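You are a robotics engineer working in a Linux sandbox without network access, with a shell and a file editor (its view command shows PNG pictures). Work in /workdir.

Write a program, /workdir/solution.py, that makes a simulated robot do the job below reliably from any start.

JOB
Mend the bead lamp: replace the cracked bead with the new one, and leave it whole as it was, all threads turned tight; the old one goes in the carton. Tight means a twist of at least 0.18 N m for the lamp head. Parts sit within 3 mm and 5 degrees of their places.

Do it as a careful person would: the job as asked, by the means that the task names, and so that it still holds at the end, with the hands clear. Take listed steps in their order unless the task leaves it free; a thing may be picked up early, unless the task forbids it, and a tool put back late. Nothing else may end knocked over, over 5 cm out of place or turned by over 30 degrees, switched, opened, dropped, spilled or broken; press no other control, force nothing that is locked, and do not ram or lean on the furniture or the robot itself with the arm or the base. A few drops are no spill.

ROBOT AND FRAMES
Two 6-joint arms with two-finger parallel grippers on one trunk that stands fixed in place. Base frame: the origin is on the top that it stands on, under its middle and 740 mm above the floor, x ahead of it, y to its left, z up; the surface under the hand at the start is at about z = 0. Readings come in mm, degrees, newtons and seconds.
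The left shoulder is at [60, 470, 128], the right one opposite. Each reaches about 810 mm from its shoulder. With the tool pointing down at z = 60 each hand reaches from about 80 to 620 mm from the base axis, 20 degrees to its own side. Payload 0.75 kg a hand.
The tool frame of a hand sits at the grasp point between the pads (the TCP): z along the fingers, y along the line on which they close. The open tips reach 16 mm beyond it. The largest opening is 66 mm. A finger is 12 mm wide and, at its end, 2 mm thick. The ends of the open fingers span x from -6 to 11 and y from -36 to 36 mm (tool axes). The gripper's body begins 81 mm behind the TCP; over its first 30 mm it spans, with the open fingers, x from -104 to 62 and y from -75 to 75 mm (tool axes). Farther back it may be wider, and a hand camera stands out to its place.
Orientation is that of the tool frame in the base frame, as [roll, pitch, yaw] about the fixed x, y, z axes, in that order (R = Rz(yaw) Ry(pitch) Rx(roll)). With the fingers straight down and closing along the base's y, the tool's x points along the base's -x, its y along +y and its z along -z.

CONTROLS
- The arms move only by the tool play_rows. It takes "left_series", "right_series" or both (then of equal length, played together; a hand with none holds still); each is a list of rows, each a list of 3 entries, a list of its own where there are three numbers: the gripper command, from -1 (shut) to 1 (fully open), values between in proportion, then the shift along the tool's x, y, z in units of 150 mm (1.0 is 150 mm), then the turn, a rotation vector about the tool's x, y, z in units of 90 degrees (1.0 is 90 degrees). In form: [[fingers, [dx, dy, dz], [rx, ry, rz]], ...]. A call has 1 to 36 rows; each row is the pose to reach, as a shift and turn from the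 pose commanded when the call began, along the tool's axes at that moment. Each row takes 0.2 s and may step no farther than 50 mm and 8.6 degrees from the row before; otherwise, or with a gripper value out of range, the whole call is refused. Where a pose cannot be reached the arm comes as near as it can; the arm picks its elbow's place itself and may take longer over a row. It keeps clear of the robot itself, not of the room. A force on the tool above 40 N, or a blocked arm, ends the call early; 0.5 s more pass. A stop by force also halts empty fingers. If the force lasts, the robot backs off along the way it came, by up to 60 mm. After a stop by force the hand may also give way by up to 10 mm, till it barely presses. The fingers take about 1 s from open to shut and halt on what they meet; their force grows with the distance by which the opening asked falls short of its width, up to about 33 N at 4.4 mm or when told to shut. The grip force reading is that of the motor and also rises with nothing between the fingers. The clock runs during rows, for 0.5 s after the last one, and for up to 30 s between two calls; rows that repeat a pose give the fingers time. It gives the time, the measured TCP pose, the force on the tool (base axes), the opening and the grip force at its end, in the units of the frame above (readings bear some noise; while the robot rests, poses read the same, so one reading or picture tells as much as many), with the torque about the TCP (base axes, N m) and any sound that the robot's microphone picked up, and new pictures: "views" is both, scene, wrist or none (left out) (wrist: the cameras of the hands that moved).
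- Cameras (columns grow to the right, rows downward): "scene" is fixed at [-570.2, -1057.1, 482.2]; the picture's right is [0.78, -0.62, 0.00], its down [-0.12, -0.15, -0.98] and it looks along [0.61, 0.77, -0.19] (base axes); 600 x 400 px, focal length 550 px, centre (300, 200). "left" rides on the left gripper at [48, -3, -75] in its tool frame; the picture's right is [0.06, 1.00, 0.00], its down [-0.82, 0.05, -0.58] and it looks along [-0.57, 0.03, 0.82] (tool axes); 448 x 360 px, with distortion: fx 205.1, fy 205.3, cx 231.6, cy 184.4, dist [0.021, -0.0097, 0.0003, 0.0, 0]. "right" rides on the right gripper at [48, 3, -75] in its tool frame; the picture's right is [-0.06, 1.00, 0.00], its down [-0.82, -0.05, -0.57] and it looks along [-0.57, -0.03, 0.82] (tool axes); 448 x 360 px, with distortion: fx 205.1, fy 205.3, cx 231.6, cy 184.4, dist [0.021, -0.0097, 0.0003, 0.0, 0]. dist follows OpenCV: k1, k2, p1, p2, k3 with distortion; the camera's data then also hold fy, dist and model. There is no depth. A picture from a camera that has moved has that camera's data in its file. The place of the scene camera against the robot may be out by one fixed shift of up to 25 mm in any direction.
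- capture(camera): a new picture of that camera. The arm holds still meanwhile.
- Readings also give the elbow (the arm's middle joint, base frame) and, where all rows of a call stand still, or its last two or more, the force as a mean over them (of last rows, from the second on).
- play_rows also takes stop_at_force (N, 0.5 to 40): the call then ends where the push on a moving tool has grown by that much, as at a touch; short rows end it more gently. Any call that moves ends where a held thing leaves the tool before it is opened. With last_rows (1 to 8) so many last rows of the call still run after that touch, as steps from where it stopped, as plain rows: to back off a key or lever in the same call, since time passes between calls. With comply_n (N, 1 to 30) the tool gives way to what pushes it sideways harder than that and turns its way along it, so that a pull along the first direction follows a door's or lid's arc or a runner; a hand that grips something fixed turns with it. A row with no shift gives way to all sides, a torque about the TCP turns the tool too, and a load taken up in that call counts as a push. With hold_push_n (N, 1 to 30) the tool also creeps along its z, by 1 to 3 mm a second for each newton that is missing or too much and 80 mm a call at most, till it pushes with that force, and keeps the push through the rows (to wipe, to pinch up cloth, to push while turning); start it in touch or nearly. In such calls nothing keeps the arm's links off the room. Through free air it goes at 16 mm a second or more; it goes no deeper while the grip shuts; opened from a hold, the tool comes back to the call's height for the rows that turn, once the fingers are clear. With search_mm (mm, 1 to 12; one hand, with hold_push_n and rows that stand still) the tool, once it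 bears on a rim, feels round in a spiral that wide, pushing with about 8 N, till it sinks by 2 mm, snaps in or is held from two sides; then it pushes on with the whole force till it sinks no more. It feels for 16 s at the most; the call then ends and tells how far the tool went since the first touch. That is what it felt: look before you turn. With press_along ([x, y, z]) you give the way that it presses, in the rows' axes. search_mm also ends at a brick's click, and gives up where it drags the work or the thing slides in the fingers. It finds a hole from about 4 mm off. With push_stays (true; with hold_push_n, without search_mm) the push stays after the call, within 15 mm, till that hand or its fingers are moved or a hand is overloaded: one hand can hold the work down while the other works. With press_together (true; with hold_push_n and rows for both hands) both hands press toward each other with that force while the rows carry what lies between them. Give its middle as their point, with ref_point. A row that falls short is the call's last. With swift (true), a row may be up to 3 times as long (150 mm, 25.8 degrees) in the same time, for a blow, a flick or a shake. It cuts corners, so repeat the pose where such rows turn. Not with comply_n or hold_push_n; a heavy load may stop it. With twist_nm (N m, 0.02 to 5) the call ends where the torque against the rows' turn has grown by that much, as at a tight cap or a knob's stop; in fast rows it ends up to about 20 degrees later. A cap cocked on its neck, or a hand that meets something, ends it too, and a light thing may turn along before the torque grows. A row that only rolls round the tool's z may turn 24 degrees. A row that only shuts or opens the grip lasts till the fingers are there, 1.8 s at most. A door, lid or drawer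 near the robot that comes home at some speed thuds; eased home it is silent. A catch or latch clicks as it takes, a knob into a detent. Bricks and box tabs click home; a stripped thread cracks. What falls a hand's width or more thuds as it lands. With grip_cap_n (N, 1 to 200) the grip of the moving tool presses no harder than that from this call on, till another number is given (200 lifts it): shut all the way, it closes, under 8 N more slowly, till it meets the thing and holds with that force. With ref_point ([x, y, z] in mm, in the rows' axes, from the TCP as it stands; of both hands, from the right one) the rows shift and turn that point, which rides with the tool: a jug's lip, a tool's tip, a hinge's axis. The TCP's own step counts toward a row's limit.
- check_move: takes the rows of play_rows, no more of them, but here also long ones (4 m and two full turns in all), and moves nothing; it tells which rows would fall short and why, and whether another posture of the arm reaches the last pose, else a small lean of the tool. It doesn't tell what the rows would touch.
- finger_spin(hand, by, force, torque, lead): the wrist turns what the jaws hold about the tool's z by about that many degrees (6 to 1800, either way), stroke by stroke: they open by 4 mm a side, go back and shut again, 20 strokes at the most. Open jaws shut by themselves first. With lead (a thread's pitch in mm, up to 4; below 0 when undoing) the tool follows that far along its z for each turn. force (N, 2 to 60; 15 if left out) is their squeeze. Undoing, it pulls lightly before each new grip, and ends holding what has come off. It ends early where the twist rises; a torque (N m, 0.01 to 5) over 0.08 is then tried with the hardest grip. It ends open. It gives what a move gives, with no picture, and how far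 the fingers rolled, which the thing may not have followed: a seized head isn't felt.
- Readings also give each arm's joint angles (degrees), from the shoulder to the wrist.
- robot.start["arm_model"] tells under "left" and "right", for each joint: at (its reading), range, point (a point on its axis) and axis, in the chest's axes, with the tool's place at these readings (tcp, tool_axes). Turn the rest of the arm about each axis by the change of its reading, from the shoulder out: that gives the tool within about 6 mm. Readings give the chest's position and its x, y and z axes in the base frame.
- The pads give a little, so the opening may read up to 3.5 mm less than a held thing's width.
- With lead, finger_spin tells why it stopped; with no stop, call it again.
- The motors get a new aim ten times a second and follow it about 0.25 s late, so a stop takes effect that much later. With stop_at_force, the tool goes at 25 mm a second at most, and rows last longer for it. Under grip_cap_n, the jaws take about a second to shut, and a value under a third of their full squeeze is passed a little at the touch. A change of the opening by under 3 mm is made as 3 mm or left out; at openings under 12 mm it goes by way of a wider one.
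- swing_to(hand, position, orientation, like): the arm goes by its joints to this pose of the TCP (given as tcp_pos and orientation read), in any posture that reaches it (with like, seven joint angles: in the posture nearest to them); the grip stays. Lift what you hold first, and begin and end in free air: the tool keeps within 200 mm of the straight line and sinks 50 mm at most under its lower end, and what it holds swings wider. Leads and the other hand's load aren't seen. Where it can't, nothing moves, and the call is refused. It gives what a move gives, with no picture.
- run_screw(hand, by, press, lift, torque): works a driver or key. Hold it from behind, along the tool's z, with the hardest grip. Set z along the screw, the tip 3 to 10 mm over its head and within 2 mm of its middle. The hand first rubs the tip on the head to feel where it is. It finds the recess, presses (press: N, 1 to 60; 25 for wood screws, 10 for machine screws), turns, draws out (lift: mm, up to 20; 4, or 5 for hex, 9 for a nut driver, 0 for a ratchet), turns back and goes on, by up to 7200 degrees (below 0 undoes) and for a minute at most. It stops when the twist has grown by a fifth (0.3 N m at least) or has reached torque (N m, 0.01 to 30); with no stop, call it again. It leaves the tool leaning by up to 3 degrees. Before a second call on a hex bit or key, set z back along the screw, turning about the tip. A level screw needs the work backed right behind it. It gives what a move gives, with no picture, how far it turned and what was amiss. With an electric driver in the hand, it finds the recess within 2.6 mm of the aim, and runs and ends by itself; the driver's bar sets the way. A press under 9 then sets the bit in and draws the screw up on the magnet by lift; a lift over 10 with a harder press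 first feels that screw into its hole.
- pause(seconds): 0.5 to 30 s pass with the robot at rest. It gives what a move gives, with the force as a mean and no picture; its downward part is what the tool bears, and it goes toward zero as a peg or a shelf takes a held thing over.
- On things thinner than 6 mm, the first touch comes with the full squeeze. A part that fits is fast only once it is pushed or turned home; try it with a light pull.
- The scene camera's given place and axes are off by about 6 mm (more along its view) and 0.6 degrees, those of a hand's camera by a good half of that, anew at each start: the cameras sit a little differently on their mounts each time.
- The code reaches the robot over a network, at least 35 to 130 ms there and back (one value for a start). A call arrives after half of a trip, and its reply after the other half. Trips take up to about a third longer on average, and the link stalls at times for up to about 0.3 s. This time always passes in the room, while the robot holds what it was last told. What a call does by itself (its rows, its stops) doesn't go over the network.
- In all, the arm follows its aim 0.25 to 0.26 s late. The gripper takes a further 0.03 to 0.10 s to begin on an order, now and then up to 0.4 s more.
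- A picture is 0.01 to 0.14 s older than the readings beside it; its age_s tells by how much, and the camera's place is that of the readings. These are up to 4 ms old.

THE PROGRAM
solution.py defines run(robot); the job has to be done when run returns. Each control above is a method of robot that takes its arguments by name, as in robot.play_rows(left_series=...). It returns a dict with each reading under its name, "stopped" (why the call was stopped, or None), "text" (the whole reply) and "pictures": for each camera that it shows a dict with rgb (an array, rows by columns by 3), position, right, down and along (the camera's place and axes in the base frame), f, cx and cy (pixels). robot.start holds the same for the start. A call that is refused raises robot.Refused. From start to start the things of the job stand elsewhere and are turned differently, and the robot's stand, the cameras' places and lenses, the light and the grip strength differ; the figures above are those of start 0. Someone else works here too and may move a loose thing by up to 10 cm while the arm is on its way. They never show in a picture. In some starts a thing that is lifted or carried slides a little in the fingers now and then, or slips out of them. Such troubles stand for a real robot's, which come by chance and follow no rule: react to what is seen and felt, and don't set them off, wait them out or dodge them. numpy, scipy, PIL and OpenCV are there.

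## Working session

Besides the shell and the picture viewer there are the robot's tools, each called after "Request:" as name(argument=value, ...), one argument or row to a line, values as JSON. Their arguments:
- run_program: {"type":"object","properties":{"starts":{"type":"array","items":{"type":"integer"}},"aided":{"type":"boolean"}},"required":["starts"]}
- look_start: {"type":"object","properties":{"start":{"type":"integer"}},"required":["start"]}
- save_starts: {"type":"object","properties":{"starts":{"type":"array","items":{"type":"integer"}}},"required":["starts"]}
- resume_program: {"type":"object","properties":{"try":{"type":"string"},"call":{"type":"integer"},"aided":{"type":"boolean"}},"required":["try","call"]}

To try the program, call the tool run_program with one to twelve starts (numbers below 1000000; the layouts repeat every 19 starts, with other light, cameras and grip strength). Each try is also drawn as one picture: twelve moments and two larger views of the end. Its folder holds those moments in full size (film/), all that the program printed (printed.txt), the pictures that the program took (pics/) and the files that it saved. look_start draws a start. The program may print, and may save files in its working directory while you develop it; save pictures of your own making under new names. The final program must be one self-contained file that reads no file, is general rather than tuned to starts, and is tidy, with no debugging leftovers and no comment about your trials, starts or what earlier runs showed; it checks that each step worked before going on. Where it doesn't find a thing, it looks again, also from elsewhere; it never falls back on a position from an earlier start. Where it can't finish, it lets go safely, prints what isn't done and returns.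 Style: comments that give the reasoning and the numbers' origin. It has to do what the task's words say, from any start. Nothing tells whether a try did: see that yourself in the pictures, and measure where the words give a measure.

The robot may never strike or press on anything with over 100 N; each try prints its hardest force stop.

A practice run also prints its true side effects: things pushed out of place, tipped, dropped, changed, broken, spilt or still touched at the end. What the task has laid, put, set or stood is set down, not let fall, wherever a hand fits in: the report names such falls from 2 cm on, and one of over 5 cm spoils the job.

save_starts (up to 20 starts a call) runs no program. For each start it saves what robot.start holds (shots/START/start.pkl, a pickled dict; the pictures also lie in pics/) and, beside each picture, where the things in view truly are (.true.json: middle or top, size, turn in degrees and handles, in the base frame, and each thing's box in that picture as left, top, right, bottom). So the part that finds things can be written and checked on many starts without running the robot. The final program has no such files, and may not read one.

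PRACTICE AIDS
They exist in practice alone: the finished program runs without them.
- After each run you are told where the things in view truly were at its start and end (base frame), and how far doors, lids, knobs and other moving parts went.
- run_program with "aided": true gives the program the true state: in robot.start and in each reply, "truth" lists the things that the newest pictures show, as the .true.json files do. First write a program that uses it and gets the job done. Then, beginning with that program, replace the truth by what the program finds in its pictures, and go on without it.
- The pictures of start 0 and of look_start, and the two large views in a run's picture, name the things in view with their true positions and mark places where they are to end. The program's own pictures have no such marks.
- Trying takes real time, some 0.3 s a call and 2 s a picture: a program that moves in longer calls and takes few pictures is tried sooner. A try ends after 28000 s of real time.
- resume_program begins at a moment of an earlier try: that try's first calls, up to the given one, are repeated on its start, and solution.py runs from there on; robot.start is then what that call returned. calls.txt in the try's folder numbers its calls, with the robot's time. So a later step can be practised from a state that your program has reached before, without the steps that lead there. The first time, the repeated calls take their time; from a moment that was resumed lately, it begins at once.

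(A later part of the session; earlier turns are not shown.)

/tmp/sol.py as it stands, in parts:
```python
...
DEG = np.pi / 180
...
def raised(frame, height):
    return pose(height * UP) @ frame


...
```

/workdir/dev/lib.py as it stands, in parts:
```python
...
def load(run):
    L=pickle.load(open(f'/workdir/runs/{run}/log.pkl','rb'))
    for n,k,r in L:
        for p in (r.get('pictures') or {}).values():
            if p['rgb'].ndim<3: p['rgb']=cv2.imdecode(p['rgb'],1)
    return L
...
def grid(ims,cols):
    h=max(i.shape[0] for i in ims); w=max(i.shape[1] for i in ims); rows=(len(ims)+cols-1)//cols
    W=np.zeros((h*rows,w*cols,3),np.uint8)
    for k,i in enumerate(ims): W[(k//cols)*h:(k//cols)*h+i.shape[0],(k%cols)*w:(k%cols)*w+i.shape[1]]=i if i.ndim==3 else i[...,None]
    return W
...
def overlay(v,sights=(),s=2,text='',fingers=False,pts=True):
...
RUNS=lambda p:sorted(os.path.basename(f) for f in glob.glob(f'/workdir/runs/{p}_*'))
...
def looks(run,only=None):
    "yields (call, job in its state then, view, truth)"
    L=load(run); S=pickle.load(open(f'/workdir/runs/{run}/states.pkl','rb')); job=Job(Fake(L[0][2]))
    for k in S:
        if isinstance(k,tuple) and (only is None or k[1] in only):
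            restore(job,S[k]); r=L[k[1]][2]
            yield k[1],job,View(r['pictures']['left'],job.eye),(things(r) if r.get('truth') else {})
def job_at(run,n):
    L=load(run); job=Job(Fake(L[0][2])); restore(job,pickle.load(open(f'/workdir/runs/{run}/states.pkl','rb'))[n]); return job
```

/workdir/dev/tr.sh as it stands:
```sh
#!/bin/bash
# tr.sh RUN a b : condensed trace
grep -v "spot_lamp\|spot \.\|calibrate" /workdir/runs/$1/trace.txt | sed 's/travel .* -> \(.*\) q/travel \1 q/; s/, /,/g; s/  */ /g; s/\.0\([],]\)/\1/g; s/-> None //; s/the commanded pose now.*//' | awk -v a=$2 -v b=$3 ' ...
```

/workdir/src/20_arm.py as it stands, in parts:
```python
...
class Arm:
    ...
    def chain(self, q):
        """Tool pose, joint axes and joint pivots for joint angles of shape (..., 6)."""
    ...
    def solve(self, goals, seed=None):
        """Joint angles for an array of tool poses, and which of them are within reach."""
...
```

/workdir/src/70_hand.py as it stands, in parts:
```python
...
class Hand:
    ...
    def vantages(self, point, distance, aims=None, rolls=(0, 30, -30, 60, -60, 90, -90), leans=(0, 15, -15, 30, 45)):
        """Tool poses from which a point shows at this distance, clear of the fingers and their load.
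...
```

```bash
cd /workdir && dev/tr.sh 014_start20 300 330 260; cat dev/trace.py dev/harness.py | head -120
```

```text
[300 484] slide [93.7,228.9,261.8] 14.0 -> True at [94.1,228.45,263.49] F [0.1,-4,0.8]
[301 485] settle [93.7,228.9,259.8] 0.8 at [93.61,229.08,259.42]
[305 491] press 237.27 -> True at [93.49,229.21,245.5] F [0.6,-6.3,5.7]
[307 494] slide [93.3,229.8,273.8] -> True at [93.46,229.75,270.76] F [-0.8,3.8,-4.1]
[308 494] seated . shade 0.0 -> S(0.98 n176 [93.4,231.2,208.2] ax[-0.003,0.002,1]) [94,236,208] t0
[308 494] == step ['new bead','disc','spindle','lamp head','shade'] held None
[308 494] >> check
[311 508] STOP: stopped in row 20 (left hand): the arm was blocked (upper arm on something outside); the commanded pose is now the measured one
[312 509] !! travel the arm was stopped on its way
[312 509] !! check the arm was stopped on its way
[312 509] >> recover
[313 510] == step ['new bead','disc','spindle','lamp head','shade'] held None
[313 510] >> check
[314 511] STOP: stopped in row 3 (left hand): the arm was blocked (upper arm on something outside); the commanded pose is now the measured one
[315 512] !! travel the arm was stopped on its way
[315 512] !! check the arm was stopped on its way
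[315 512] >> recover
[316 513] == step ['new bead','disc','spindle','lamp head','shade'] held None
[316 513] >> check
[317 514] STOP: stopped in row 3 (left hand): the arm was blocked (upper arm on something outside); the commanded pose is now the measured one
[318 515] !! travel the arm was stopped on its way
[318 515] !! check the arm was stopped on its way
[318 515] >> recover
[319 516] == step ['new bead','disc','spindle','lamp head','shade'] held None
[319 516] >> check
[320 517] STOP: stopped in row 4 (left hand): the arm was blocked (upper arm on something outside); the commanded pose is now the measured one
[321 518] !! travel the arm was stopped on its way
[321 518] !! check the arm was stopped on its way
[323 527] travel [232.3,550.3,350] q [-25,-27,92,0,115,0] at [232.26,550.35,349.74]


# ---- development tracing (not part of the final program) ----
import functools as _ft
_T = {'new bead': 'bead', 'cracked bead': 'cracked bead', 'disc': 'pink disc', 'spindle': 'blue spindle', 'lamp head': 'lamp head', 'shade': 'dome shade'}
_LOG = []
def _say(*a):
    _LOG.append('[%d %.0f] ' % (ROBOT.n, ROBOT.clock) + ' '.join(str(np.round(x, 2).tolist()) if isinstance(x, (np.ndarray, float, np.floating)) else str(x) for x in a))
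def _true(name):
    t = ROBOT.thing(_T.get(name, name))
    return '-' if t is None else '%s t%s' % (t.get('centre'), t.get('tilt'))
def _desc(a):
    if isinstance(a, Part): return a.name
    if isinstance(a, Sighting): return 'S(%.2f n%d %s ax%s)' % (a.match, a.count, np.round(a.pose[:3, 3], 1).tolist(), np.round(a.pose[:3, 2], 3).tolist())
    if isinstance(a, np.ndarray): return np.round(a[:3, 3] if a.shape == (4, 4) else a, 1).tolist() if a.size <= 3 or a.shape == (4, 4) else '.'
    if isinstance(a, (float, np.floating)): return round(float(a), 2)
    if isinstance(a, (bool, np.bool_, int, str)) or a is None: return a
    return '.'
def _wrap(cls, name, extra=None, enter=False):
    f = getattr(cls, name)
    @_ft.wraps(f)
    def g(self, *a, **k):
        if enter: _say('>>', name, *[_desc(x) for x in a])
        try: r = f(self, *a, **k)
        except Trouble as e:
            _say('  !!', name, e); raise
        if not enter: _say('  ', name, *[_desc(x) for x in a], *['%s=%s' % (i, _desc(x)) for i, x in k.items()], '->', _desc(r), *(extra(self, r, *a) if extra else ()))
        return r
    setattr(cls, name, g)
for _n in 'fetch pick_up park set_down discard straddle take_off thread enter crown unscrew tighten check recover lift_off'.split(): _wrap(Job, _n, enter=True)
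for _n in 'survey calibrate find find_lamp find_carton'.split(): _wrap(Finder, _n, enter=True)
_at = lambda s, *a: ('at', s.arm.pose[:3, 3], 'F', s.arm.force)
_wrap(Hand, 'slide', _at); _wrap(Hand, 'feel_for_hole', _at); _wrap(Hand, 'press', _at); _wrap(Hand, 'travel', lambda s, *a: ('q', np.round(s.arm.q / DEG)) + _at(s)[:2]); _wrap(Hand, 'shut_on', lambda s, *a: ('w', s.arm.width))
_wrap(Arm, 'settle', lambda s, *a: ('at', s.pose[:3, 3]))
_wrap(Hand, 'measure_hold', lambda s, *a: (s.hold[:3, 3], 'ax', s.hold[:3, 2], 'at', s.load_pose[:3, 3], _true(s.held.name)))
_wrap(Finder, 'spot_lamp', lambda s, *a: (_true('lamp foot'),)); _wrap(Finder, 'spot', lambda s, r, v, p, *a: (_true(p.name),))
_wrap(Finder, 'seated', lambda s, r, v, p, *a: (_true(p.name),)); _wrap(Finder, 'track', lambda s, r, v, p: (s.scene.loose[p][:3, 3], s.scene.loose[p][:3, 2], _true(p.name)))
_wrap(Job, 'turn_head', lambda s, *a: ('turned', s.turned / DEG, 'M', s.arm.torque[2], 'at', s.arm.pose[:3, 3], 'F', s.arm.force, _true('lamp foot'), (ROBOT.thing('lamp foot') or {}).get('yaw'), _true('lamp head')))
_wrap(Scene, 'match', lambda s, r, *a: (r[0][:2, 3], bearing(r[0][:3, 0]) / DEG, float(r[1]), float(r[2])))
_wrap(Eye, 'calibrate', lambda s, r: (s.errors[:6] / DEG, s.errors[6:9], 'chi', np.round(r)[-8:], 'sd', np.sqrt(np.diag(s.covariance))[:6] / DEG))
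_Sinit = Sighting.__init__
def _sinit(s, *a, **k):
    _Sinit(s, *a, **k)
    if __import__('sys')._getframe(1).f_code.co_name == 'check': _say('   check', _desc(s), _true('lamp foot'), _true('shade'))
Sighting.__init__ = _sinit


# ---- development harness (not part of the final program) ----
import pickle as _pickle, time as _time, traceback as _tb, copyreg as _cr, io as _io
class _End(BaseException): pass
_PARTS = {p.name: p for p in (OLD_BEAD, NEW_BEAD, DISC, SPINDLE, HEAD, SHADE)}
class _P(_pickle.Pickler):
    def persistent_id(s, o): return o.name if isinstance(o, Part) else None
class _U(_pickle.Unpickler):
    def persistent_load(s, n): return _PARTS[n]
_MEMBERS = ('arm', 'eye', 'scene', 'hand', 'finder')
def _state(job):
    objs = dict(job=job, **{m: getattr(job, m) for m in _MEMBERS})
    d = {n: {k: v for k, v in o.__dict__.items() if k not in _MEMBERS + ('robot', 'cells')} for n, o in objs.items()}
    b = _io.BytesIO(); _P(b).dump(d); return __import__('zlib').compress(b.getvalue())
def _restore(job, blob):
    for n, d in _U(_io.BytesIO(__import__('zlib').decompress(blob))).load().items(): (job if n == 'job' else getattr(job, n)).__dict__.update(d)
_STATES = {}; _step = Job.step; _init = Job.__init__
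def _st(job):
    _STATES[ROBOT.n] = _state(job); _say('== step', [p.name for p in job.scene.stack], 'held', job.hand.held and job.hand.held.name)
    if globals().get('UNTIL') and UNTIL(job): raise _End()
    return _step(job)
def _in(job, robot):
    global JOB
    _init(job, robot); JOB = job
    if globals().get('RESTORE'):
        _restore(job, _pickle.load(open('/workdir/runs/%s/states.pkl' % RESTORE[0], 'rb'))[RESTORE[1]]); job.clear_other_arm = lambda: None
        if globals().get('AFTER'): AFTER(job)
Job.step = _st; Job.__init__ = _in; _look = Eye.look
def _lk(eye):
    v = _look(eye); _STATES['look', ROBOT.n] = _state(JOB); return v
Eye.look = _lk
_state0 = _state
def _state(job):
    job.__dict__.pop('clear_other_arm', None); return _state0(job)
class _Logged:
    def __init__(s, robot):
        s._r = robot; s.start = robot.start; s.Refused = robot.Refused; s.n = 0; s.clock = 0; s.replay = []; s.log = None
        if globals().get('REPLAY'):
            s.replay = _pickle.load(open('/workdir/runs/%s/log.pkl' % REPLAY[0], 'rb'))[:REPLAY[1] + 1]; s.start = s._unpack(s.replay[0][2])
        if globals().get('RESTORE'):
            s.log = _pickle.load(open('/workdir/runs/%s/log.pkl' % RESTORE[0], 'rb'))[:RESTORE[1] + 1]; s.start = s._unpack(s.log[0][2]); s.n = RESTORE[1]
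        s.log = s.log or [('start', {}, s._pack(s.start))]; s.truth = s.log[-1][2].get('truth')
    def _pack(s, r):
        r = dict(r)
        if r.get('pictures'): r['pictures'] = {c: dict(p, rgb=cv2.imencode('.png', p['rgb'])[1]) for c, p in r['pictures'].items()}
        return r
    def _unpack(s, r):
        r = dict(r)
        if r.get('pictures'): r['pictures'] = {c: dict(p, rgb=cv2.imdecode(p['rgb'], 1)) for c, p in r['pictures'].items()}
        return r
    def __getattr__(s, name):
        def call(**k):
            s.n += 1
            if s.clock > globals().get('LIMIT', 1500): _say('TIME LIMIT'); raise _End()
            if s.n < len(s.replay):
                n0, k0, r = s.replay[s.n]
                if n0 != name or set(k0) != set(k):
                    _say('REPLAY DIVERGED', n0, name, list(k0), list(k)); raise _End()
                s.log.append(s.replay[s.n])
                if 'refused' in r: raise s.Refused(r['refused'])
                r = s._unpack(r)
            else:
                if globals().get('OFFLINE'): raise _End()
                try: r = getattr(s._r, name)(**k)
                except s.Refused as e:
                    s.log.append((name, k, {'refused': str(e)})); _say('REFUSED', name, e); raise
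                s.log.append((name, k, s._pack(r)))
            s.truth = r.get('truth', s.truth); s.clock = r.get('clock', s.clock)
            if r.get('stopped'): _say('     STOP:', r['stopped'][:170])
            extra = [l for l in r['text'].split('\n') if 'sound' in l.lower() or 'heard' in l.lower()]
            if extra: _say('     SOUND', extra)
            return r
        return call
    def thing(s, name):
```

```bash
cd /workdir && cat > /tmp/a.py <<'E'
exec(open('dev/lib.py').read())
L=load('014_start20')
for n in (309,310,311,312,314,317,320):
    r=L[n][2]; print(n,L[n][0],r.get('left_joint angles'),r.get('left_elbow'),r.get('left_tcp_pos'),r.get('left_wrist_force'))
print(L[311][2]['text'])
print(L[0][2]['arm_model']['left'])
job=job_at('014_start20',308)
print(job.arm.limits/DEG, job.arm.pivots)
for g in job.hand.vantages(raised(job.scene.lamp, 130)[:3, 3], 330, aims=[(0, 0.3)], leans=(10, 20)):
    q=job.arm.solve([g])[0][0]; print(g[:3,3],q/DEG, job.arm.chain(q)[2][2])
# range of q1 over all runs
for run in RUNS('01[34]'):
    L=load(run); Q=np.array([r['left_joint angles'] for _,_,r in L if 'left_joint angles' in r]); print(run,Q.min(0),Q.max(0))
E
python3 /tmp/a.py; ls runs/014_start20 runs/014_start20/film
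```

```text
309 play_rows [82.0, -20.4, 0.0, 96.9, -1.3, 104.3, -3.2] [52.9, 518.2, 430.0] [97.6, 232.4, 300.0] [0.9, 4.0, -3.8]
310 play_rows [-37.6, -47.5, 0.0, 118.4, -4.0, 114.4, 84.5] [-83.0, 359.8, 375.0] [118.6, 531.3, 274.1] [2.8, 1.3, 2.7]
311 play_rows [-94.1, -59.5, 0.0, 129.1, -5.8, 119.7, 132.7] [75.8, 242.0, 331.9] [41.2, 489.1, 239.8] [1.2, 0.1, -1.4]
312 play_rows [-93.6, -59.5, 0.0, 129.1, -5.8, 119.7, 133.0] [74.1, 242.2, 332.2] [41.3, 489.3, 240.0] [1.3, -0.4, -2.2]
314 play_rows [-94.7, -59.1, 0.0, 129.3, -5.7, 119.7, 134.1] [79.0, 244.1, 333.0] [41.2, 489.1, 238.8] [1.8, 0.1, -1.3]
317 play_rows [-96.2, -58.8, 0.0, 129.5, -5.7, 119.9, 135.1] [83.9, 245.0, 333.9] [40.7, 488.2, 238.2] [-0.4, 0.7, 0.4]
320 play_rows [-98.0, -58.8, 0.0, 129.9, -5.6, 120.2, 136.3] [91.0, 246.9, 335.0] [40.8, 486.2, 236.4] [-0.7, 0.4, -0.4]
clock: 507.5
left_tcp_pos: [41.2, 489.1, 239.8]
left_orientation: [176.9, 10.3, 49.0]
left_wrist_force: [1.2, 0.1, -1.4]
left_wrist_torque: [-0.1, -0.03, -0.03]
left_width: 65.9
left_grasp_force: 0.2
left_joint angles: [-94.1, -59.5, 0.0, 129.1, -5.8, 119.7, 132.7]
left_elbow: [75.8, 242.0, 331.9]
right_tcp_pos: [300.2, -469.7, 325.9]
right_orientation: [-179.9, -0.5, -179.9]
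right_wrist_force: [0.9, -0.2, -0.6]
right_wrist_torque: [-0.01, -0.04, -0.03]
right_width: 65.9
right_grasp_force: 0.0
right_joint angles: [0.2, -19.3, 0.0, 90.9, -0.1, 108.9, 0.0]
right_elbow: [16.8, -470.0, 431.0]
left joints allow a turn about the tool's z of: [310.0, -40.0]
the left upper arm leant on something, up to 45 N
chest position: [0.1, -0.0, 128.0]
chest axes: [[1.0, 0.0, 0.0001], [0.0, 1.0, 0.0], [-0.0001, 0.0, 1.0]]
hardest press of base, trunk or arm so far: 45 N
stops so far: 1
stopped in row 20 (left hand): the arm was blocked (upper arm on something outside); the commanded pose is now the measured one
{'at': [17.48, -8.1, 0.0, 81.29, 0.05, 107.36, 17.45], 'range': [[-175.0, 175.0], [-104.0, 70.0], [0.0, 0.0], [2.0, 178.0], [-175.0, 175.0], [-105.0, 126.0], [-175.0, 175.0]], 'point': [[60.0, 470.0, -48.0], [60.0, 470.0, 0.0], [60.0, 470.0, 0.0], [75.9, 465.0, 305.4], [258.5, 407.5, 363.3], [349.8, 378.7, 392.2], [348.9, 379.0, 287.5]], 'axis': [[0.0, 0.0, -1.0], [0.3003, 0.9538, 0.0], [0.0, 0.0, 0.0], [0.3003, 0.9538, 0.0], [-0.9131, 0.2875, -0.2892], [0.3006, 0.9538, -0.0009], [0.0094, -0.0021, 1.0]], 'slides': [False, False, False, False, False, False, False], 'tcp': [348.0, 379.2, 192.5], 'tool_axes': [[-1.0, -0.0001, 0.0086], [0.0, 1.0, 0.0021], [-0.0086, 0.0021, -1.0]]}
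[[-175.  175.]
 [-104.   70.]
 [   2.  178.]
 [-175.  175.]
 [-105.  126.]
 [-175.  175.]] [[ 60.1 470.   80. ]
 [ 60.1 470.  128. ]
 [ 76.  465.  433.4]
 [258.6 407.5 491.3]
 [349.9 378.7 520.2]
 [349.  379.  415.5]]
[ 48.34 459.44 223.94] [-124.88  -65.58  133.17   -5.25  121.2   150.65] [202.23 266.1  306.24]
[321.8  276.23 223.94] [  32.58   -1.6    93.3     6.48   95.86 -139.28] [103.21 442.46 429.55]
[-134.87  185.99  223.94] [128.44   1.75  89.29  -6.89  96.16 136.04] [ 17.43 416.23 426.05]
[-59.78 406.29 223.94] [165.52 -41.24 125.93  -9.24  99.19 112.26] [208.26 508.26 392.82]
[-126.84  306.2   223.94] [145.45 -17.6  109.77  -8.31  93.31 123.27] [ 88.09 489.27 431.96]
[268.64 384.35 223.94] [  15.3   -21.69  113.25    7.98   94.4  -126.6 ] [  6.52 484.66 428.77]
[168.55 451.41 223.94] [  -6.28  -46.12  128.12    8.97  102.61 -116.76] [-113.84  450.86  378.85]
[334.41 278.   182.17] [  28.12    6.21   93.37   11.67   96.64 -144.28] [140.92 426.82 419.81]
[-147.48  184.22  182.17] [132.99   9.21  89.37 -12.51  97.   141.07] [-12.71 391.88 414.61]
[278.69 392.19 182.17] [   7.52  -14.71  116.92   14.09   92.02 -135.84] [ 41.65 472.44 433.29]
[-138.65  310.98  182.17] [153.02 -11.08 113.4  -14.94  91.03 132.4 ] [ 59.41 469.64 433.85]
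013_start20 [ -75.3  -54.     0.    81.3   -2.    46.9 -163.7] [102.8  16.8   0.  138.8   0.3 115.2 157.3]
013_start25 [ -74.3  -46.6    0.    26.6  -27.6   44.6 -162.7] [106.   57.4   0.  145.2  16.2 121.9 158.4]
013_start27 [ -74.6  -27.3    0.    52.3   -0.2   48.5 -161.8] [ 93.1  17.7   0.  137.8   3.4 115.5 159.6]
013_start32 [ -74.8  -61.5    0.    35.2   -3.1   45.6 -161.4] [ 94.5  46.2   0.  156.    1.7 117.  159.8]
014_start20 [ -98.   -59.5    0.    42.2   -5.8   45.1 -163.7] [103.   48.9   0.  140.6   0.3 120.5 157.7]
014_start22 [ -74.7  -65.2    0.    28.3   -6.7   45.5 -161.1] [102.2  45.2   0.  149.9   0.4 118.8 160.1]
014_start23 [ -74.6  -53.5    0.    40.3   -0.9   47.8 -162.2] [ 99.   42.    0.  151.6   8.2 122.6 159.4]
014_start24 [ -74.6  -50.2    0.    81.8   -0.7   56.  -160.3] [ 92.6  -9.8   0.  133.1   2.7 115.3 160.6]
014_start27 [ -74.6  -41.9    0.    32.2   -0.4   46.4 -161.2] [ 97.2  54.5   0.  150.8   3.4 115.5 160.2]
014_start31 [-100.7  -40.3    0.    43.3   -8.2   38.3 -159.7] [108.4  48.5   0.  148.9   0.  115.4 161.2]
014_start33 [ -74.9  -50.7    0.    50.6   -3.5   49.9 -159.6] [132.4  37.9   0.  143.7   7.9 120.9 161.6]
014_start34 [ -97.1  -50.8    0.    35.6   -3.4   46.2 -162.5] [ 82.7  43.2   0.  147.1   2.9 119.6 158.8]
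014_start45 [ -77.2  -69.6    0.    41.9   -5.    47.7 -172.6] [106.1  47.7   0.  151.1  11.9 118.9 156.2]
014_start47 [-101.5  -69.8    0.    39.4  -14.4   43.7 -160.2] [138.4  50.8   0.  151.6   0.2 120.1 161. ]
014_start48 [ -81.2  -46.4    0.    26.9   -2.5   44.2 -158.1] [ 98.6  56.9   0.  147.5   1.2 115.9 162.6]
014_start49 [ -96.   -59.4    0.    27.9   -0.2   44.  -162.2] [ 90.5  46.6   0.  155.1   4.7 116.4 158.9]
runs/014_start20:
calls.txt
film
film.png
log.pkl
pics
printed.txt
solution.py
states.pkl
trace.txt

runs/014_start20/film:
00_0s.png
01_25s.png
02_55s.png
03_78s.png
04_106s.png
05_134s.png
06_177s.png
07_225s.png
08_284s.png
09_353s.png
10_436s.png
11_527s.png
```

```bash
cd /workdir && dev/tr.sh 014_start24 74 100 230; echo; dev/tr.sh 014_start23 180 196 230
```

```text
[74 139] settle [138.4,230.3,190.9] 1.3 at [138.18,229.89,188.95]
[75 140] shut_on lamp head [138.4,230.3,188.9] -> True w 39.2
[76 144] turn_head -5.59 0.28 -> False turned -957.98 M -0.03 at [138.94,229.86,188.19] F [-1.2,6.2,11.7] [135,229,85] t0 -52.0 [135,229,190] t0
[79 150] seated . lamp head -> S(0.83 n185 [138.3,230.3,190] ax[0.005,-0.006,1]) [135,229,190] t0
[81 152] settle [138.3,230.3,192] 1.3 at [138.52,230.52,190.67]
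[82 153] shut_on lamp head [138.3,230.3,190] -> True w 39.6
[83 158] turn_head -5.59 0.28 -> False turned -1277.11 M -0.07 at [138.94,228.93,189.92] F [-1.1,9.1,14.8] [135,229,85] t0 -52.0 [135,229,191] t0
[84 160] slide [138.9,228.9,209.9] 9 -> True at [137.85,230.73,204.74] F [0.7,-0.2,-3.8]
[85 160] >> lift_off
[86 161] slide [137.8,230.7,212.7] 14.0 -> True at [138,230.47,213.16] F [-0.2,0.8,-3.4]
[87 161] measure_hold -> . [-0.6,-0.13,-1.05] ax [0.02,0,-1] at [138.14,231.06,214.21] [134,230,214] t0
[87 161] == step ['cracked bead','disc','spindle'] held lamp head
[87 161] >> park
[87 161] >> set_down [0,160,0] .
[87 161] !! travel the hand has no clear way to where it has to go
[87 161] !! set_down the hand has no clear way to where it has to go
[87 161] !! park the hand has no clear way to where it has to go
[87 161] >> recover
[87 161] == step ['cracked bead','disc','spindle'] held lamp head
[87 161] >> park
[87 161] >> set_down [0,160,0] .
[87 161] !! travel the hand has no clear way to where it has to go
[87 161] !! set_down the hand has no clear way to where it has to go
[87 161] !! park the hand has no clear way to where it has to go
[87 161] >> recover
[87 161] >> park
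[87 161] >> set_down [0,160,0] .
[87 161] !! travel the hand has no clear way to where it has to go
[87 161] !! set_down the hand has no clear way to where it has to go
[87 161] !! park the hand has no clear way to where it has to go
[87 161] !! recover the hand has no clear way to where it has to go
[87 161] >> recover
[87 161] >> park
[87 161] >> set_down [0,160,0] .
[87 161] !! travel the hand has no clear way to where it has to go
[87 161] !! set_down the hand has no clear way to where it has to go
[87 161] !! park the hand has no clear way to where it has to go
[87 161] !! recover the hand has no clear way to where it has to go
[87 161] >> park
[87 161] >> set_down [0,160,0] .
[87 161] !! travel the hand has no clear way to where it has to go
[87 161] !! set_down the hand has no clear way to where it has to go
[87 161] !! park the hand has no clear way to where it has to go

[180 303] travel [362.1,699.5,49.4] q [-37,13,109,-0,58,-0] at [362.1,699.13,49.56]
[181 303] track . disc -> False [360.46,698.34,8.37] [0.05,0.03,1] [425,680,9] t0
[181 303] >> find disc
[182 305] travel [363.2,695,93] q [-37,9,105,0,66,1] at [363.5,694.96,90.3]
[183 305] >> pick_up disc False
[184 308] travel [432.5,686.3,48.7] q [-30,21,96,-0,63,75] at [432.37,685.97,52.22]
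[185 308] track . disc -> True [432.94,684.26,8.19] [0,0.01,1] [425,680,9] t0
[186 311] slide [432.4,686.2,19.2] 14.0 -> True at [434,686.53,18.59] F [0.6,1.6,2.3]
[187 311] track . disc -> True [432.81,684.06,7.59] [0,-0,1] [425,680,9] t0
[187 311] settle [432.3,686,18.6] 1.8 at [434,686.53,18.59]
[188 312] shut_on disc [432.8,684.1,7.6] -> True w 55.0
[189 314] slide [433.7,686.4,78.2] -> True at [434.3,686.24,73.61] F [-0.7,0.1,-4.5]
[190 314] measure_hold -> . [2.05,-0.22,10.27] ax [0.01,-0,-1] at [434.96,684.27,63.34] [427,680,65] t1
[190 314] >> thread
[190 314] >> enter
[190 314] !! travel the hand has no clear way to where it has to go
[190 314] !! enter the hand has no clear way to where it has to go
[190 314] !! thread the hand has no clear way to where it has to go
[190 314] >> recover
[191 316] slide [434.6,686.4,123.6] -> True at [433.42,685.46,124.43] F [0.8,0,-3.3]
[191 316] == step ['new bead'] held disc
[191 316] >> fetch disc
[191 316] >> thread
[191 316] >> enter
[196 330] travel [123.4,194.2,201.6] q [77,-14,110,-0,84,-0] at [126.02,194.03,201.72]
```

```bash
cd /workdir && dev/tr.sh 014_start31 226 262 230; echo; dev/tr.sh 014_start27 96 112 230; echo;  dev/tr.sh 014_start48 138 160 230
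```

```text
[226 372] >> pick_up lamp head False
[227 373] travel [298.4,239.5,88] q [44,1,116,0,63,-0] at [297.54,239.84,87.82]
[228 373] track . lamp head -> True [298.32,239.25,28.89] [-0.01,0,1] [312,256,29] t0
[229 376] slide [298.3,239.3,30.9] 14.0 -> True at [298.53,238.12,31.76] F [0.3,-0.4,1.8]
[230 376] track . lamp head -> True [298.64,238.97,28.04] [-0.01,0,1] [312,256,29] t0
[230 376] settle [298.6,239,30] 1.8 at [298.53,238.12,31.76]
[231 378] shut_on lamp head [298.6,239,28] -> True w 39.2
[232 379] slide [298.3,238.3,90.7] -> True at [297.75,238.98,88.66] F [-0.3,-0.2,-3.1]
[233 379] measure_hold -> . [0.25,0.16,2.87] ax [0.01,-0.01,-1] at [297.67,239.28,85.79] [311,256,86] t0
[233 379] >> thread
[233 379] >> enter
[235 384] travel [173.8,134.1,216.2] q [71,-0,93,0,89,-0] at [176.57,134.52,217.26]
[236 384] measure_hold -> . [0.24,0.18,2.91] ax [0.01,-0.01,-1] at [176.65,134.83,214.35] [196,147,215] t1
[237 385] slide [161.4,169.1,217] -> True at [160.51,168.89,215.8] F [2.3,-4.6,1.1]
[238 386] slide [161.4,169.1,210] -> True at [160.75,169.79,210.01] F [1.3,-4.8,-0.7]
[239 387] settle [161.4,169.1,210] 0.8 at [161.72,168.77,211.28]
[243 393] press 193.01 -> True at [164.47,165.92,201.53] F [0.6,0.2,4.8]
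[244 401] STOP: stopped in row 5 (left hand): it sank and bears again,or is held from two sides; the commanded pose is now the measured one
[244 401] feel_for_hole 3 at [165.3,160.8,194.37] F [-0.8,1.6,4.3]
[246 404] slide [165.2,160.8,245.5] -> True at [165.38,160.37,243.1] F [0.4,-0.2,-2.2]
[247 404] seated . lamp head 4.5 [184,168,191] t31
[247 404] !! thread the lamp head is not seen on its seat
[247 404] >> recover
[249 406] travel [165.3,161,245.5] q [71,-6,94,0,93,0] at [165.27,161.39,245.33]
[250 406] seated . lamp head 4.5 [184,168,191] t31
[250 406] >> find lamp head
[252 410] travel [143.2,230.8,131.4] q [71,-36,146,0,40,-1] at [141.92,230.26,129.5]
[254 414] travel [148.5,207.1,286.2] q [71,-14,94,0,100,0] at [150.76,207.47,286.26]
[256 418] travel [227.3,8.2,118.8] q [70,29,70,-0,82,-1] at [226.75,6.96,117.39]
[258 422] travel [109,286.4,350] q [75,-28,92,-0,115,0] at [107.81,290.31,350.22]
[260 425] travel [172.7,159.8,330] q [70,-12,85,0,93,-0] at [171.44,158.17,328.63]
[262 428] travel [232,389.6,350] q [25,-28,92,0,115,0] at [229.46,390.97,349.21]

[96 173] settle [169.1,69.2,148.8] 1.3 at [170.01,69.03,147.34]
[97 174] shut_on spindle [168.6,71.1,142.8] -> True w 46.8
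[97 174] >> lift_off
[98 178] slide [169.7,68.7,206.6] 14.0 -> True at [170.46,69.06,202.46] F [0,-0.4,-3.1]
[99 178] measure_hold -> . [2.89,0.2,5.8] ax [0.02,0.01,-1] at [169.92,71.95,196.68] [163,69,195] t0
[99 178] == step ['cracked bead','disc'] held spindle
[99 178] >> park
[99 178] >> set_down [20,140,0] .
[102 184] travel [19.5,137,57.7] q [97,6,117,-0,59,2] at [18.86,137.21,57.41]
[103 184] measure_hold -> . [2.04,0.2,6.07] ax [0.07,0.01,-1] at [19.26,139.39,51.39] [15,140,49] t2
[104 186] slide [19.5,137.6,26.9] 14.0 -> True at [19.5,137.42,33.52] F [0.2,-0.4,1.4]
[106 188] press 10.91 -> True at [19.43,137.51,31.65] F [-0.2,-1,2.1]
[107 189] slide [19.5,137,57.7] -> True at [19.36,136.53,57.72] F [-0.3,-0.6,-4.1]
[107 189] !! park there was no free spot for the spindle
[107 189] >> recover
[108 190] slide [18.9,135.1,107.7] -> True at [19.63,135.43,108.03] F [0.1,-1.3,-3]
[108 190] == step ['cracked bead','disc'] held spindle
[108 190] >> park
[108 190] >> set_down [100,220,0] .
[109 192] travel [100.5,217.6,57.9] q [81,-7,132,-0,58,8] at [99.46,216.97,59.61]
[110 192] measure_hold -> . [1.93,0.2,6.62] ax [0.04,0,-1] at [99.03,219.29,53.13] [95,219,52] t4
[111 195] slide [100.4,217.8,27.5] 14.0 -> True at [100.76,218.16,27.08] F [-1.1,-0.5,1.1]

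[138 235] slide [108.4,195.8,95.3] 14.0 -> True at [108.9,194.26,97.39] F [0.4,-1.2,2.6]
[139 235] seated . cracked bead -> S(0.82 n117 [107.2,197.6,83.7] ax[-0.001,0.002,1]) [111,202,83] t0
[140 236] settle [107.6,195.6,97.7] 1.3 at [108.15,196.02,95.85]
[141 238] shut_on cracked bead [107.2,197.6,83.7] -> True w 51.2
[141 238] >> lift_off
[142 243] slide [108.1,195.9,219.1] 14.0 -> True at [107.58,198.33,219.82] F [-0.3,0.1,-3.7]
[143 243] measure_hold -> . [1.7,-0.14,12.24] ax [0.01,-0,-1] at [107.25,199.99,207.58] [110,204,207] t1
[143 243] == step [] held cracked bead
[143 243] >> discard
[143 243] >> fetch cracked bead
[143 243] >> find_carton
[144 246] travel [145.7,18.5,215.8] q [79,21,64,0,96,-51] at [146.2,16.96,211.2]
[145 246] match . . . . -> . [260,-92] 5.0 0.98 0.75
[145 246] >> set_down [260,-92,4] .
[146 250] travel [260.3,-92.5,75.6] q [70,57,27,-0,91,-0] at [261.58,-94.6,74.1]
[147 250] measure_hold -> . [0.98,0.13,12.72] ax [0.03,-0.01,-1] at [261.76,-94.69,61.35] [268,-90,63] t6
[147 250] !! slide the hand cannot reach where it has to go
[147 250] !! set_down the hand cannot reach where it has to go
[147 250] !! discard the hand cannot reach where it has to go
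[147 250] >> recover
[147 250] == step [] held cracked bead
[147 250] >> discard
[147 250] >> fetch cracked bead
[147 250] >> find_carton
[148 253] travel [337.9,43.6,218.2] q [57,34,42,0,104,17] at [335.39,43.36,213.7]
[149 253] match . . . . -> . [256,-92] 10.0 0.97 0.67
[149 253] >> set_down [256,-92,4] .
[150 255] travel [255.8,-91.9,76.1] q [71,56,28,-0,91,-0] at [260.22,-93.84,80.18]
[151 255] measure_hold -> . [1.51,0.1,12.42] ax [0.02,-0,-1] at [260.25,-93.46,67.67] [266,-89,69] t6
[151 255] !! slide the hand cannot reach where it has to go
[151 255] !! set_down the hand cannot reach where it has to go
[151 255] !! discard the hand cannot reach where it has to go
[151 255] >> recover
[151 255] >> park
[151 255] >> set_down [280,640,0] .
[155 268] travel [281.5,641,70.4] q [-38,-5,127,-0,59,1] at [283.59,643.49,73.03]
[156 268] measure_hold -> . [1.95,-0.06,11.99] ax [0.04,-0.01,-1] at [281.85,642.17,61.08] [281,643,59] t1
[157 270] slide [281.8,641.6,38.9] 14.0 -> True at [280.89,641.81,37.76] F [-0.8,-1.3,0]
[159 273] press 22.91 -> True at [281.14,642.08,36.49] F [0.9,-0.3,2.1]
```

```bash
cd /workdir && cat > /tmp/a.py <<'E'
exec(open('dev/lib.py').read())
L=load('014_start27')
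for n in range(102,108):
    r=L[n][2]; print(n,L[n][0],r.get('left_joint angles'),r.get('left_tcp_pos'),r.get('left_wrist_force'), {k:v for k,v in L[n][1].items() if 'series' not in k})
print(L[105][2]['text'])
ims=[overlay(v,text=str(n)) for n,job,v,t in looks('014_start27',only=(103,))]
ims+=[overlay(v,text=str(n)) for n,job,v,t in looks('014_start31',only=(236,247,250))]
cv2.imwrite('viz/a.png',grid(ims,2))
L=load('014_start31')
for n in range(239,247):
    r=L[n][2]; print(n,L[n][0],r.get('left_joint angles'),r.get('left_tcp_pos'),r.get('left_wrist_force'),r.get('left_wrist_torque'), {k:v for k,v in L[n][1].items() if 'series' not in k})
print(L[244][2]['text'])
E
python3 /tmp/a.py; grep -n "spot_lamp" runs/014_start31/trace.txt | sed -n '/\[21[0-9]\|\[22[0-9]\|\[23[0-9]\|\[24[0-9]/p'
```

```text
102 play_rows [97.1, 5.6, 0.0, 117.2, 1.9, 58.8, 1.4] [12.7, 137.9, 59.0] [0.2, 3.3, -1.1] {}
103 capture None None None {'camera': 'left'}
104 play_rows [97.1, 9.2, 0.0, 117.7, 1.7, 56.4, 2.5] [13.5, 137.9, 35.1] [0.2, -0.4, 1.4] {'stop_at_force': 14.0}
105 play_rows [97.2, 9.4, 0.0, 117.8, 1.7, 56.1, 2.5] [13.5, 137.8, 33.4] [0.8, -0.1, 2.2] {'hold_push_n': 3, 'press_along': [-0.05867495340541817, -0.008832658284189526, 0.9982380647874067]}
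106 play_rows [97.2, 9.4, 0.0, 117.8, 1.7, 56.1, 2.5] [13.5, 138.0, 33.2] [-0.2, -1.0, 2.1] {'hold_push_n': 3, 'press_along': [-0.05749816104716963, -0.008867280679300118, 0.9983062319797208]}
107 play_rows [97.1, 5.7, 0.0, 117.0, 1.7, 59.0, 1.6] [13.2, 137.2, 59.3] [-0.3, -0.6, -4.1] {}
clock: 187.1
left_tcp_pos: [13.5, 137.8, 33.4]
left_orientation: [-178.8, -3.3, 86.3]
left_wrist_force: [0.8, -0.1, 2.2]
left_mean force: [0.21, -0.74, 1.16]
left_wrist_torque: [0.12, 0.02, 0.0]
left_width: 46.8
left_grasp_force: 24.8
left_joint angles: [97.2, 9.4, 0.0, 117.8, 1.7, 56.1, 2.5]
left_elbow: [46.8, 363.2, 413.9]
left hand out of reach, approached as far as the arm can: row 2 (row 2: the arm would meet the robot's body; short by 0.0 mm and 0.0 degrees)
right_tcp_pos: [300.0, -470.2, 325.8]
right_orientation: [179.8, -0.5, 179.7]
right_wrist_force: [-1.3, -0.3, 0.8]
right_mean force: [-0.05, 0.29, 0.28]
right_wrist_torque: [0.05, 0.01, 0.01]
right_width: 66.0
right_grasp_force: 0.1
right_joint angles: [-0.2, -19.3, 0.0, 90.9, 0.2, 108.9, 0.1]
right_elbow: [17.1, -470.1, 431.0]
left joints allow a turn about the tool's z of: [170.0, -170.0]
chest position: [0.0, -0.0, 128.0]
chest axes: [[1.0, 0.0, 0.0], [0.0, 1.0, 0.0], [0.0, 0.0, 1.0]]
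239 play_rows [70.8, -7.4, 0.0, 102.1, -6.4, 84.6, 0.2] [186.9, 173.0, 210.3] [-1.1, 3.3, -2.1] [0.14, 0.01, -0.03] {}
240 play_rows [70.6, -7.2, 0.0, 102.3, -6.4, 83.4, 0.1] [189.1, 170.3, 207.9] [-0.4, 0.7, 0.2] [0.04, 0.01, 0.04] {'hold_push_n': 3, 'press_along': [-0.009204375958930104, 0.015856781989068137, 0.999831906836423]}
241 play_rows [70.5, -7.0, 0.0, 103.3, -6.4, 82.5, 0.1] [189.2, 170.6, 201.8] [-1.4, 0.5, 0.4] [0.12, 0.02, 0.04] {'hold_push_n': 3, 'press_along': [0.0033207509100667987, 0.01569349214922606, 0.9998713351814599]}
242 play_rows [70.5, -6.9, 0.0, 103.4, -6.4, 82.2, 0.1] [189.5, 170.3, 200.6] [-1.2, 0.4, 5.3] [0.09, 0.03, 0.0] {'hold_push_n': 3, 'press_along': [-0.0002769357297208175, 0.015715958772414437, 0.9998764583419618]}
243 play_rows [70.5, -6.9, 0.0, 103.4, -6.4, 82.2, 0.1] [189.5, 170.3, 200.6] [0.6, 0.2, 4.8] [0.04, 0.05, -0.01] {'hold_push_n': 3, 'press_along': [4.946805343292525e-05, 0.015474412882217988, 0.9998802628809423]}
244 play_rows [70.4, -6.0, 0.0, 103.8, -6.0, 80.6, 0.1] [190.2, 165.2, 193.3] [-0.8, 1.6, 4.3] [0.02, 0.07, -0.02] {'hold_push_n': 5, 'press_along': [4.946805343292525e-05, 0.015474412882217988, 0.9998802628809423], 'search_mm': 3}
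245 play_rows [70.4, -6.1, 0.0, 103.8, -5.9, 80.6, 0.1] [190.1, 165.2, 193.4] [-0.7, 1.5, -1.2] [-0.08, -0.05, 0.04] {}
246 play_rows [70.4, -6.2, 0.0, 94.7, -5.9, 90.2, 0.4] [190.7, 164.7, 242.0] [0.4, -0.2, -2.2] [-0.11, -0.09, -0.01] {}
clock: 401.3
left_tcp_pos: [190.2, 165.2, 193.3]
left_orientation: [174.1, 1.6, 108.8]
left_wrist_force: [-0.8, 1.6, 4.3]
left_mean force: [-1.07, -0.18, 5.59]
left_wrist_torque: [0.02, 0.07, -0.02]
left_width: 39.2
left_grasp_force: 23.9
left_joint angles: [70.4, -6.0, 0.0, 103.8, -6.0, 80.6, 0.1]
left_elbow: [69.0, 444.0, 433.1]
right_tcp_pos: [300.7, -470.4, 326.4]
right_orientation: [179.9, -0.3, 179.9]
right_wrist_force: [-0.4, -1.1, 0.6]
right_mean force: [-0.13, -0.04, -0.04]
right_wrist_torque: [-0.01, 0.02, 0.0]
right_width: 65.9
right_grasp_force: 0.0
right_joint angles: [-0.1, -19.2, 0.0, 90.7, 0.1, 108.8, -0.1]
right_elbow: [17.0, -470.0, 431.1]
left joints allow a turn about the tool's z of: [170.0, -170.0]
the left tool went since the first touch: [1.0, -4.8, -7.0]
chest position: [-0.2, -0.1, 127.9]
chest axes: [[1.0, 0.0, 0.0], [0.0, 1.0, 0.0], [0.0, 0.0, 1.0]]
stopped in row 5 (left hand): it sank and bears again, or is held from two sides; the commanded pose is now the measured one
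10:[8 13]    spot_lamp . -> S(0.86 n175 [213.8, 218.5, -20.2] ax[-0.063, -0.098, 0.993]) [179.0, 181.0, 85.0] t0
11:[8 13]    spot_lamp . -> S(0.90 n157 [229.5, 180.3, 5.2] ax[-0.103, -0.021, 0.994]) [179.0, 181.0, 85.0] t0
14:[10 15]    spot_lamp . -> S(0.96 n202 [220.2, 188.1, -6.5] ax[-0.11, -0.039, 0.993]) [179.0, 181.0, 85.0] t0
271:[212 352]    spot_lamp . -> S(0.91 n164 [161.7, 170.9, 1.2] ax[0.006, 0.002, 1.0]) [179.0, 181.0, 85.0] t0
279:[223 367]    spot_lamp . -> S(0.92 n253 [161.3, 170.9, 0.9] ax[0.002, -0.003, 1.0]) [179.0, 181.0, 85.0] t0
299:[236 384]    spot_lamp . -> S(0.93 n174 [161.4, 170.3, 1.6] ax[0.0, -0.005, 1.0]) [179.0, 181.0, 85.0] t0
307:[247 404]    spot_lamp . -> None [179.0, 181.0, 85.0] t0
```

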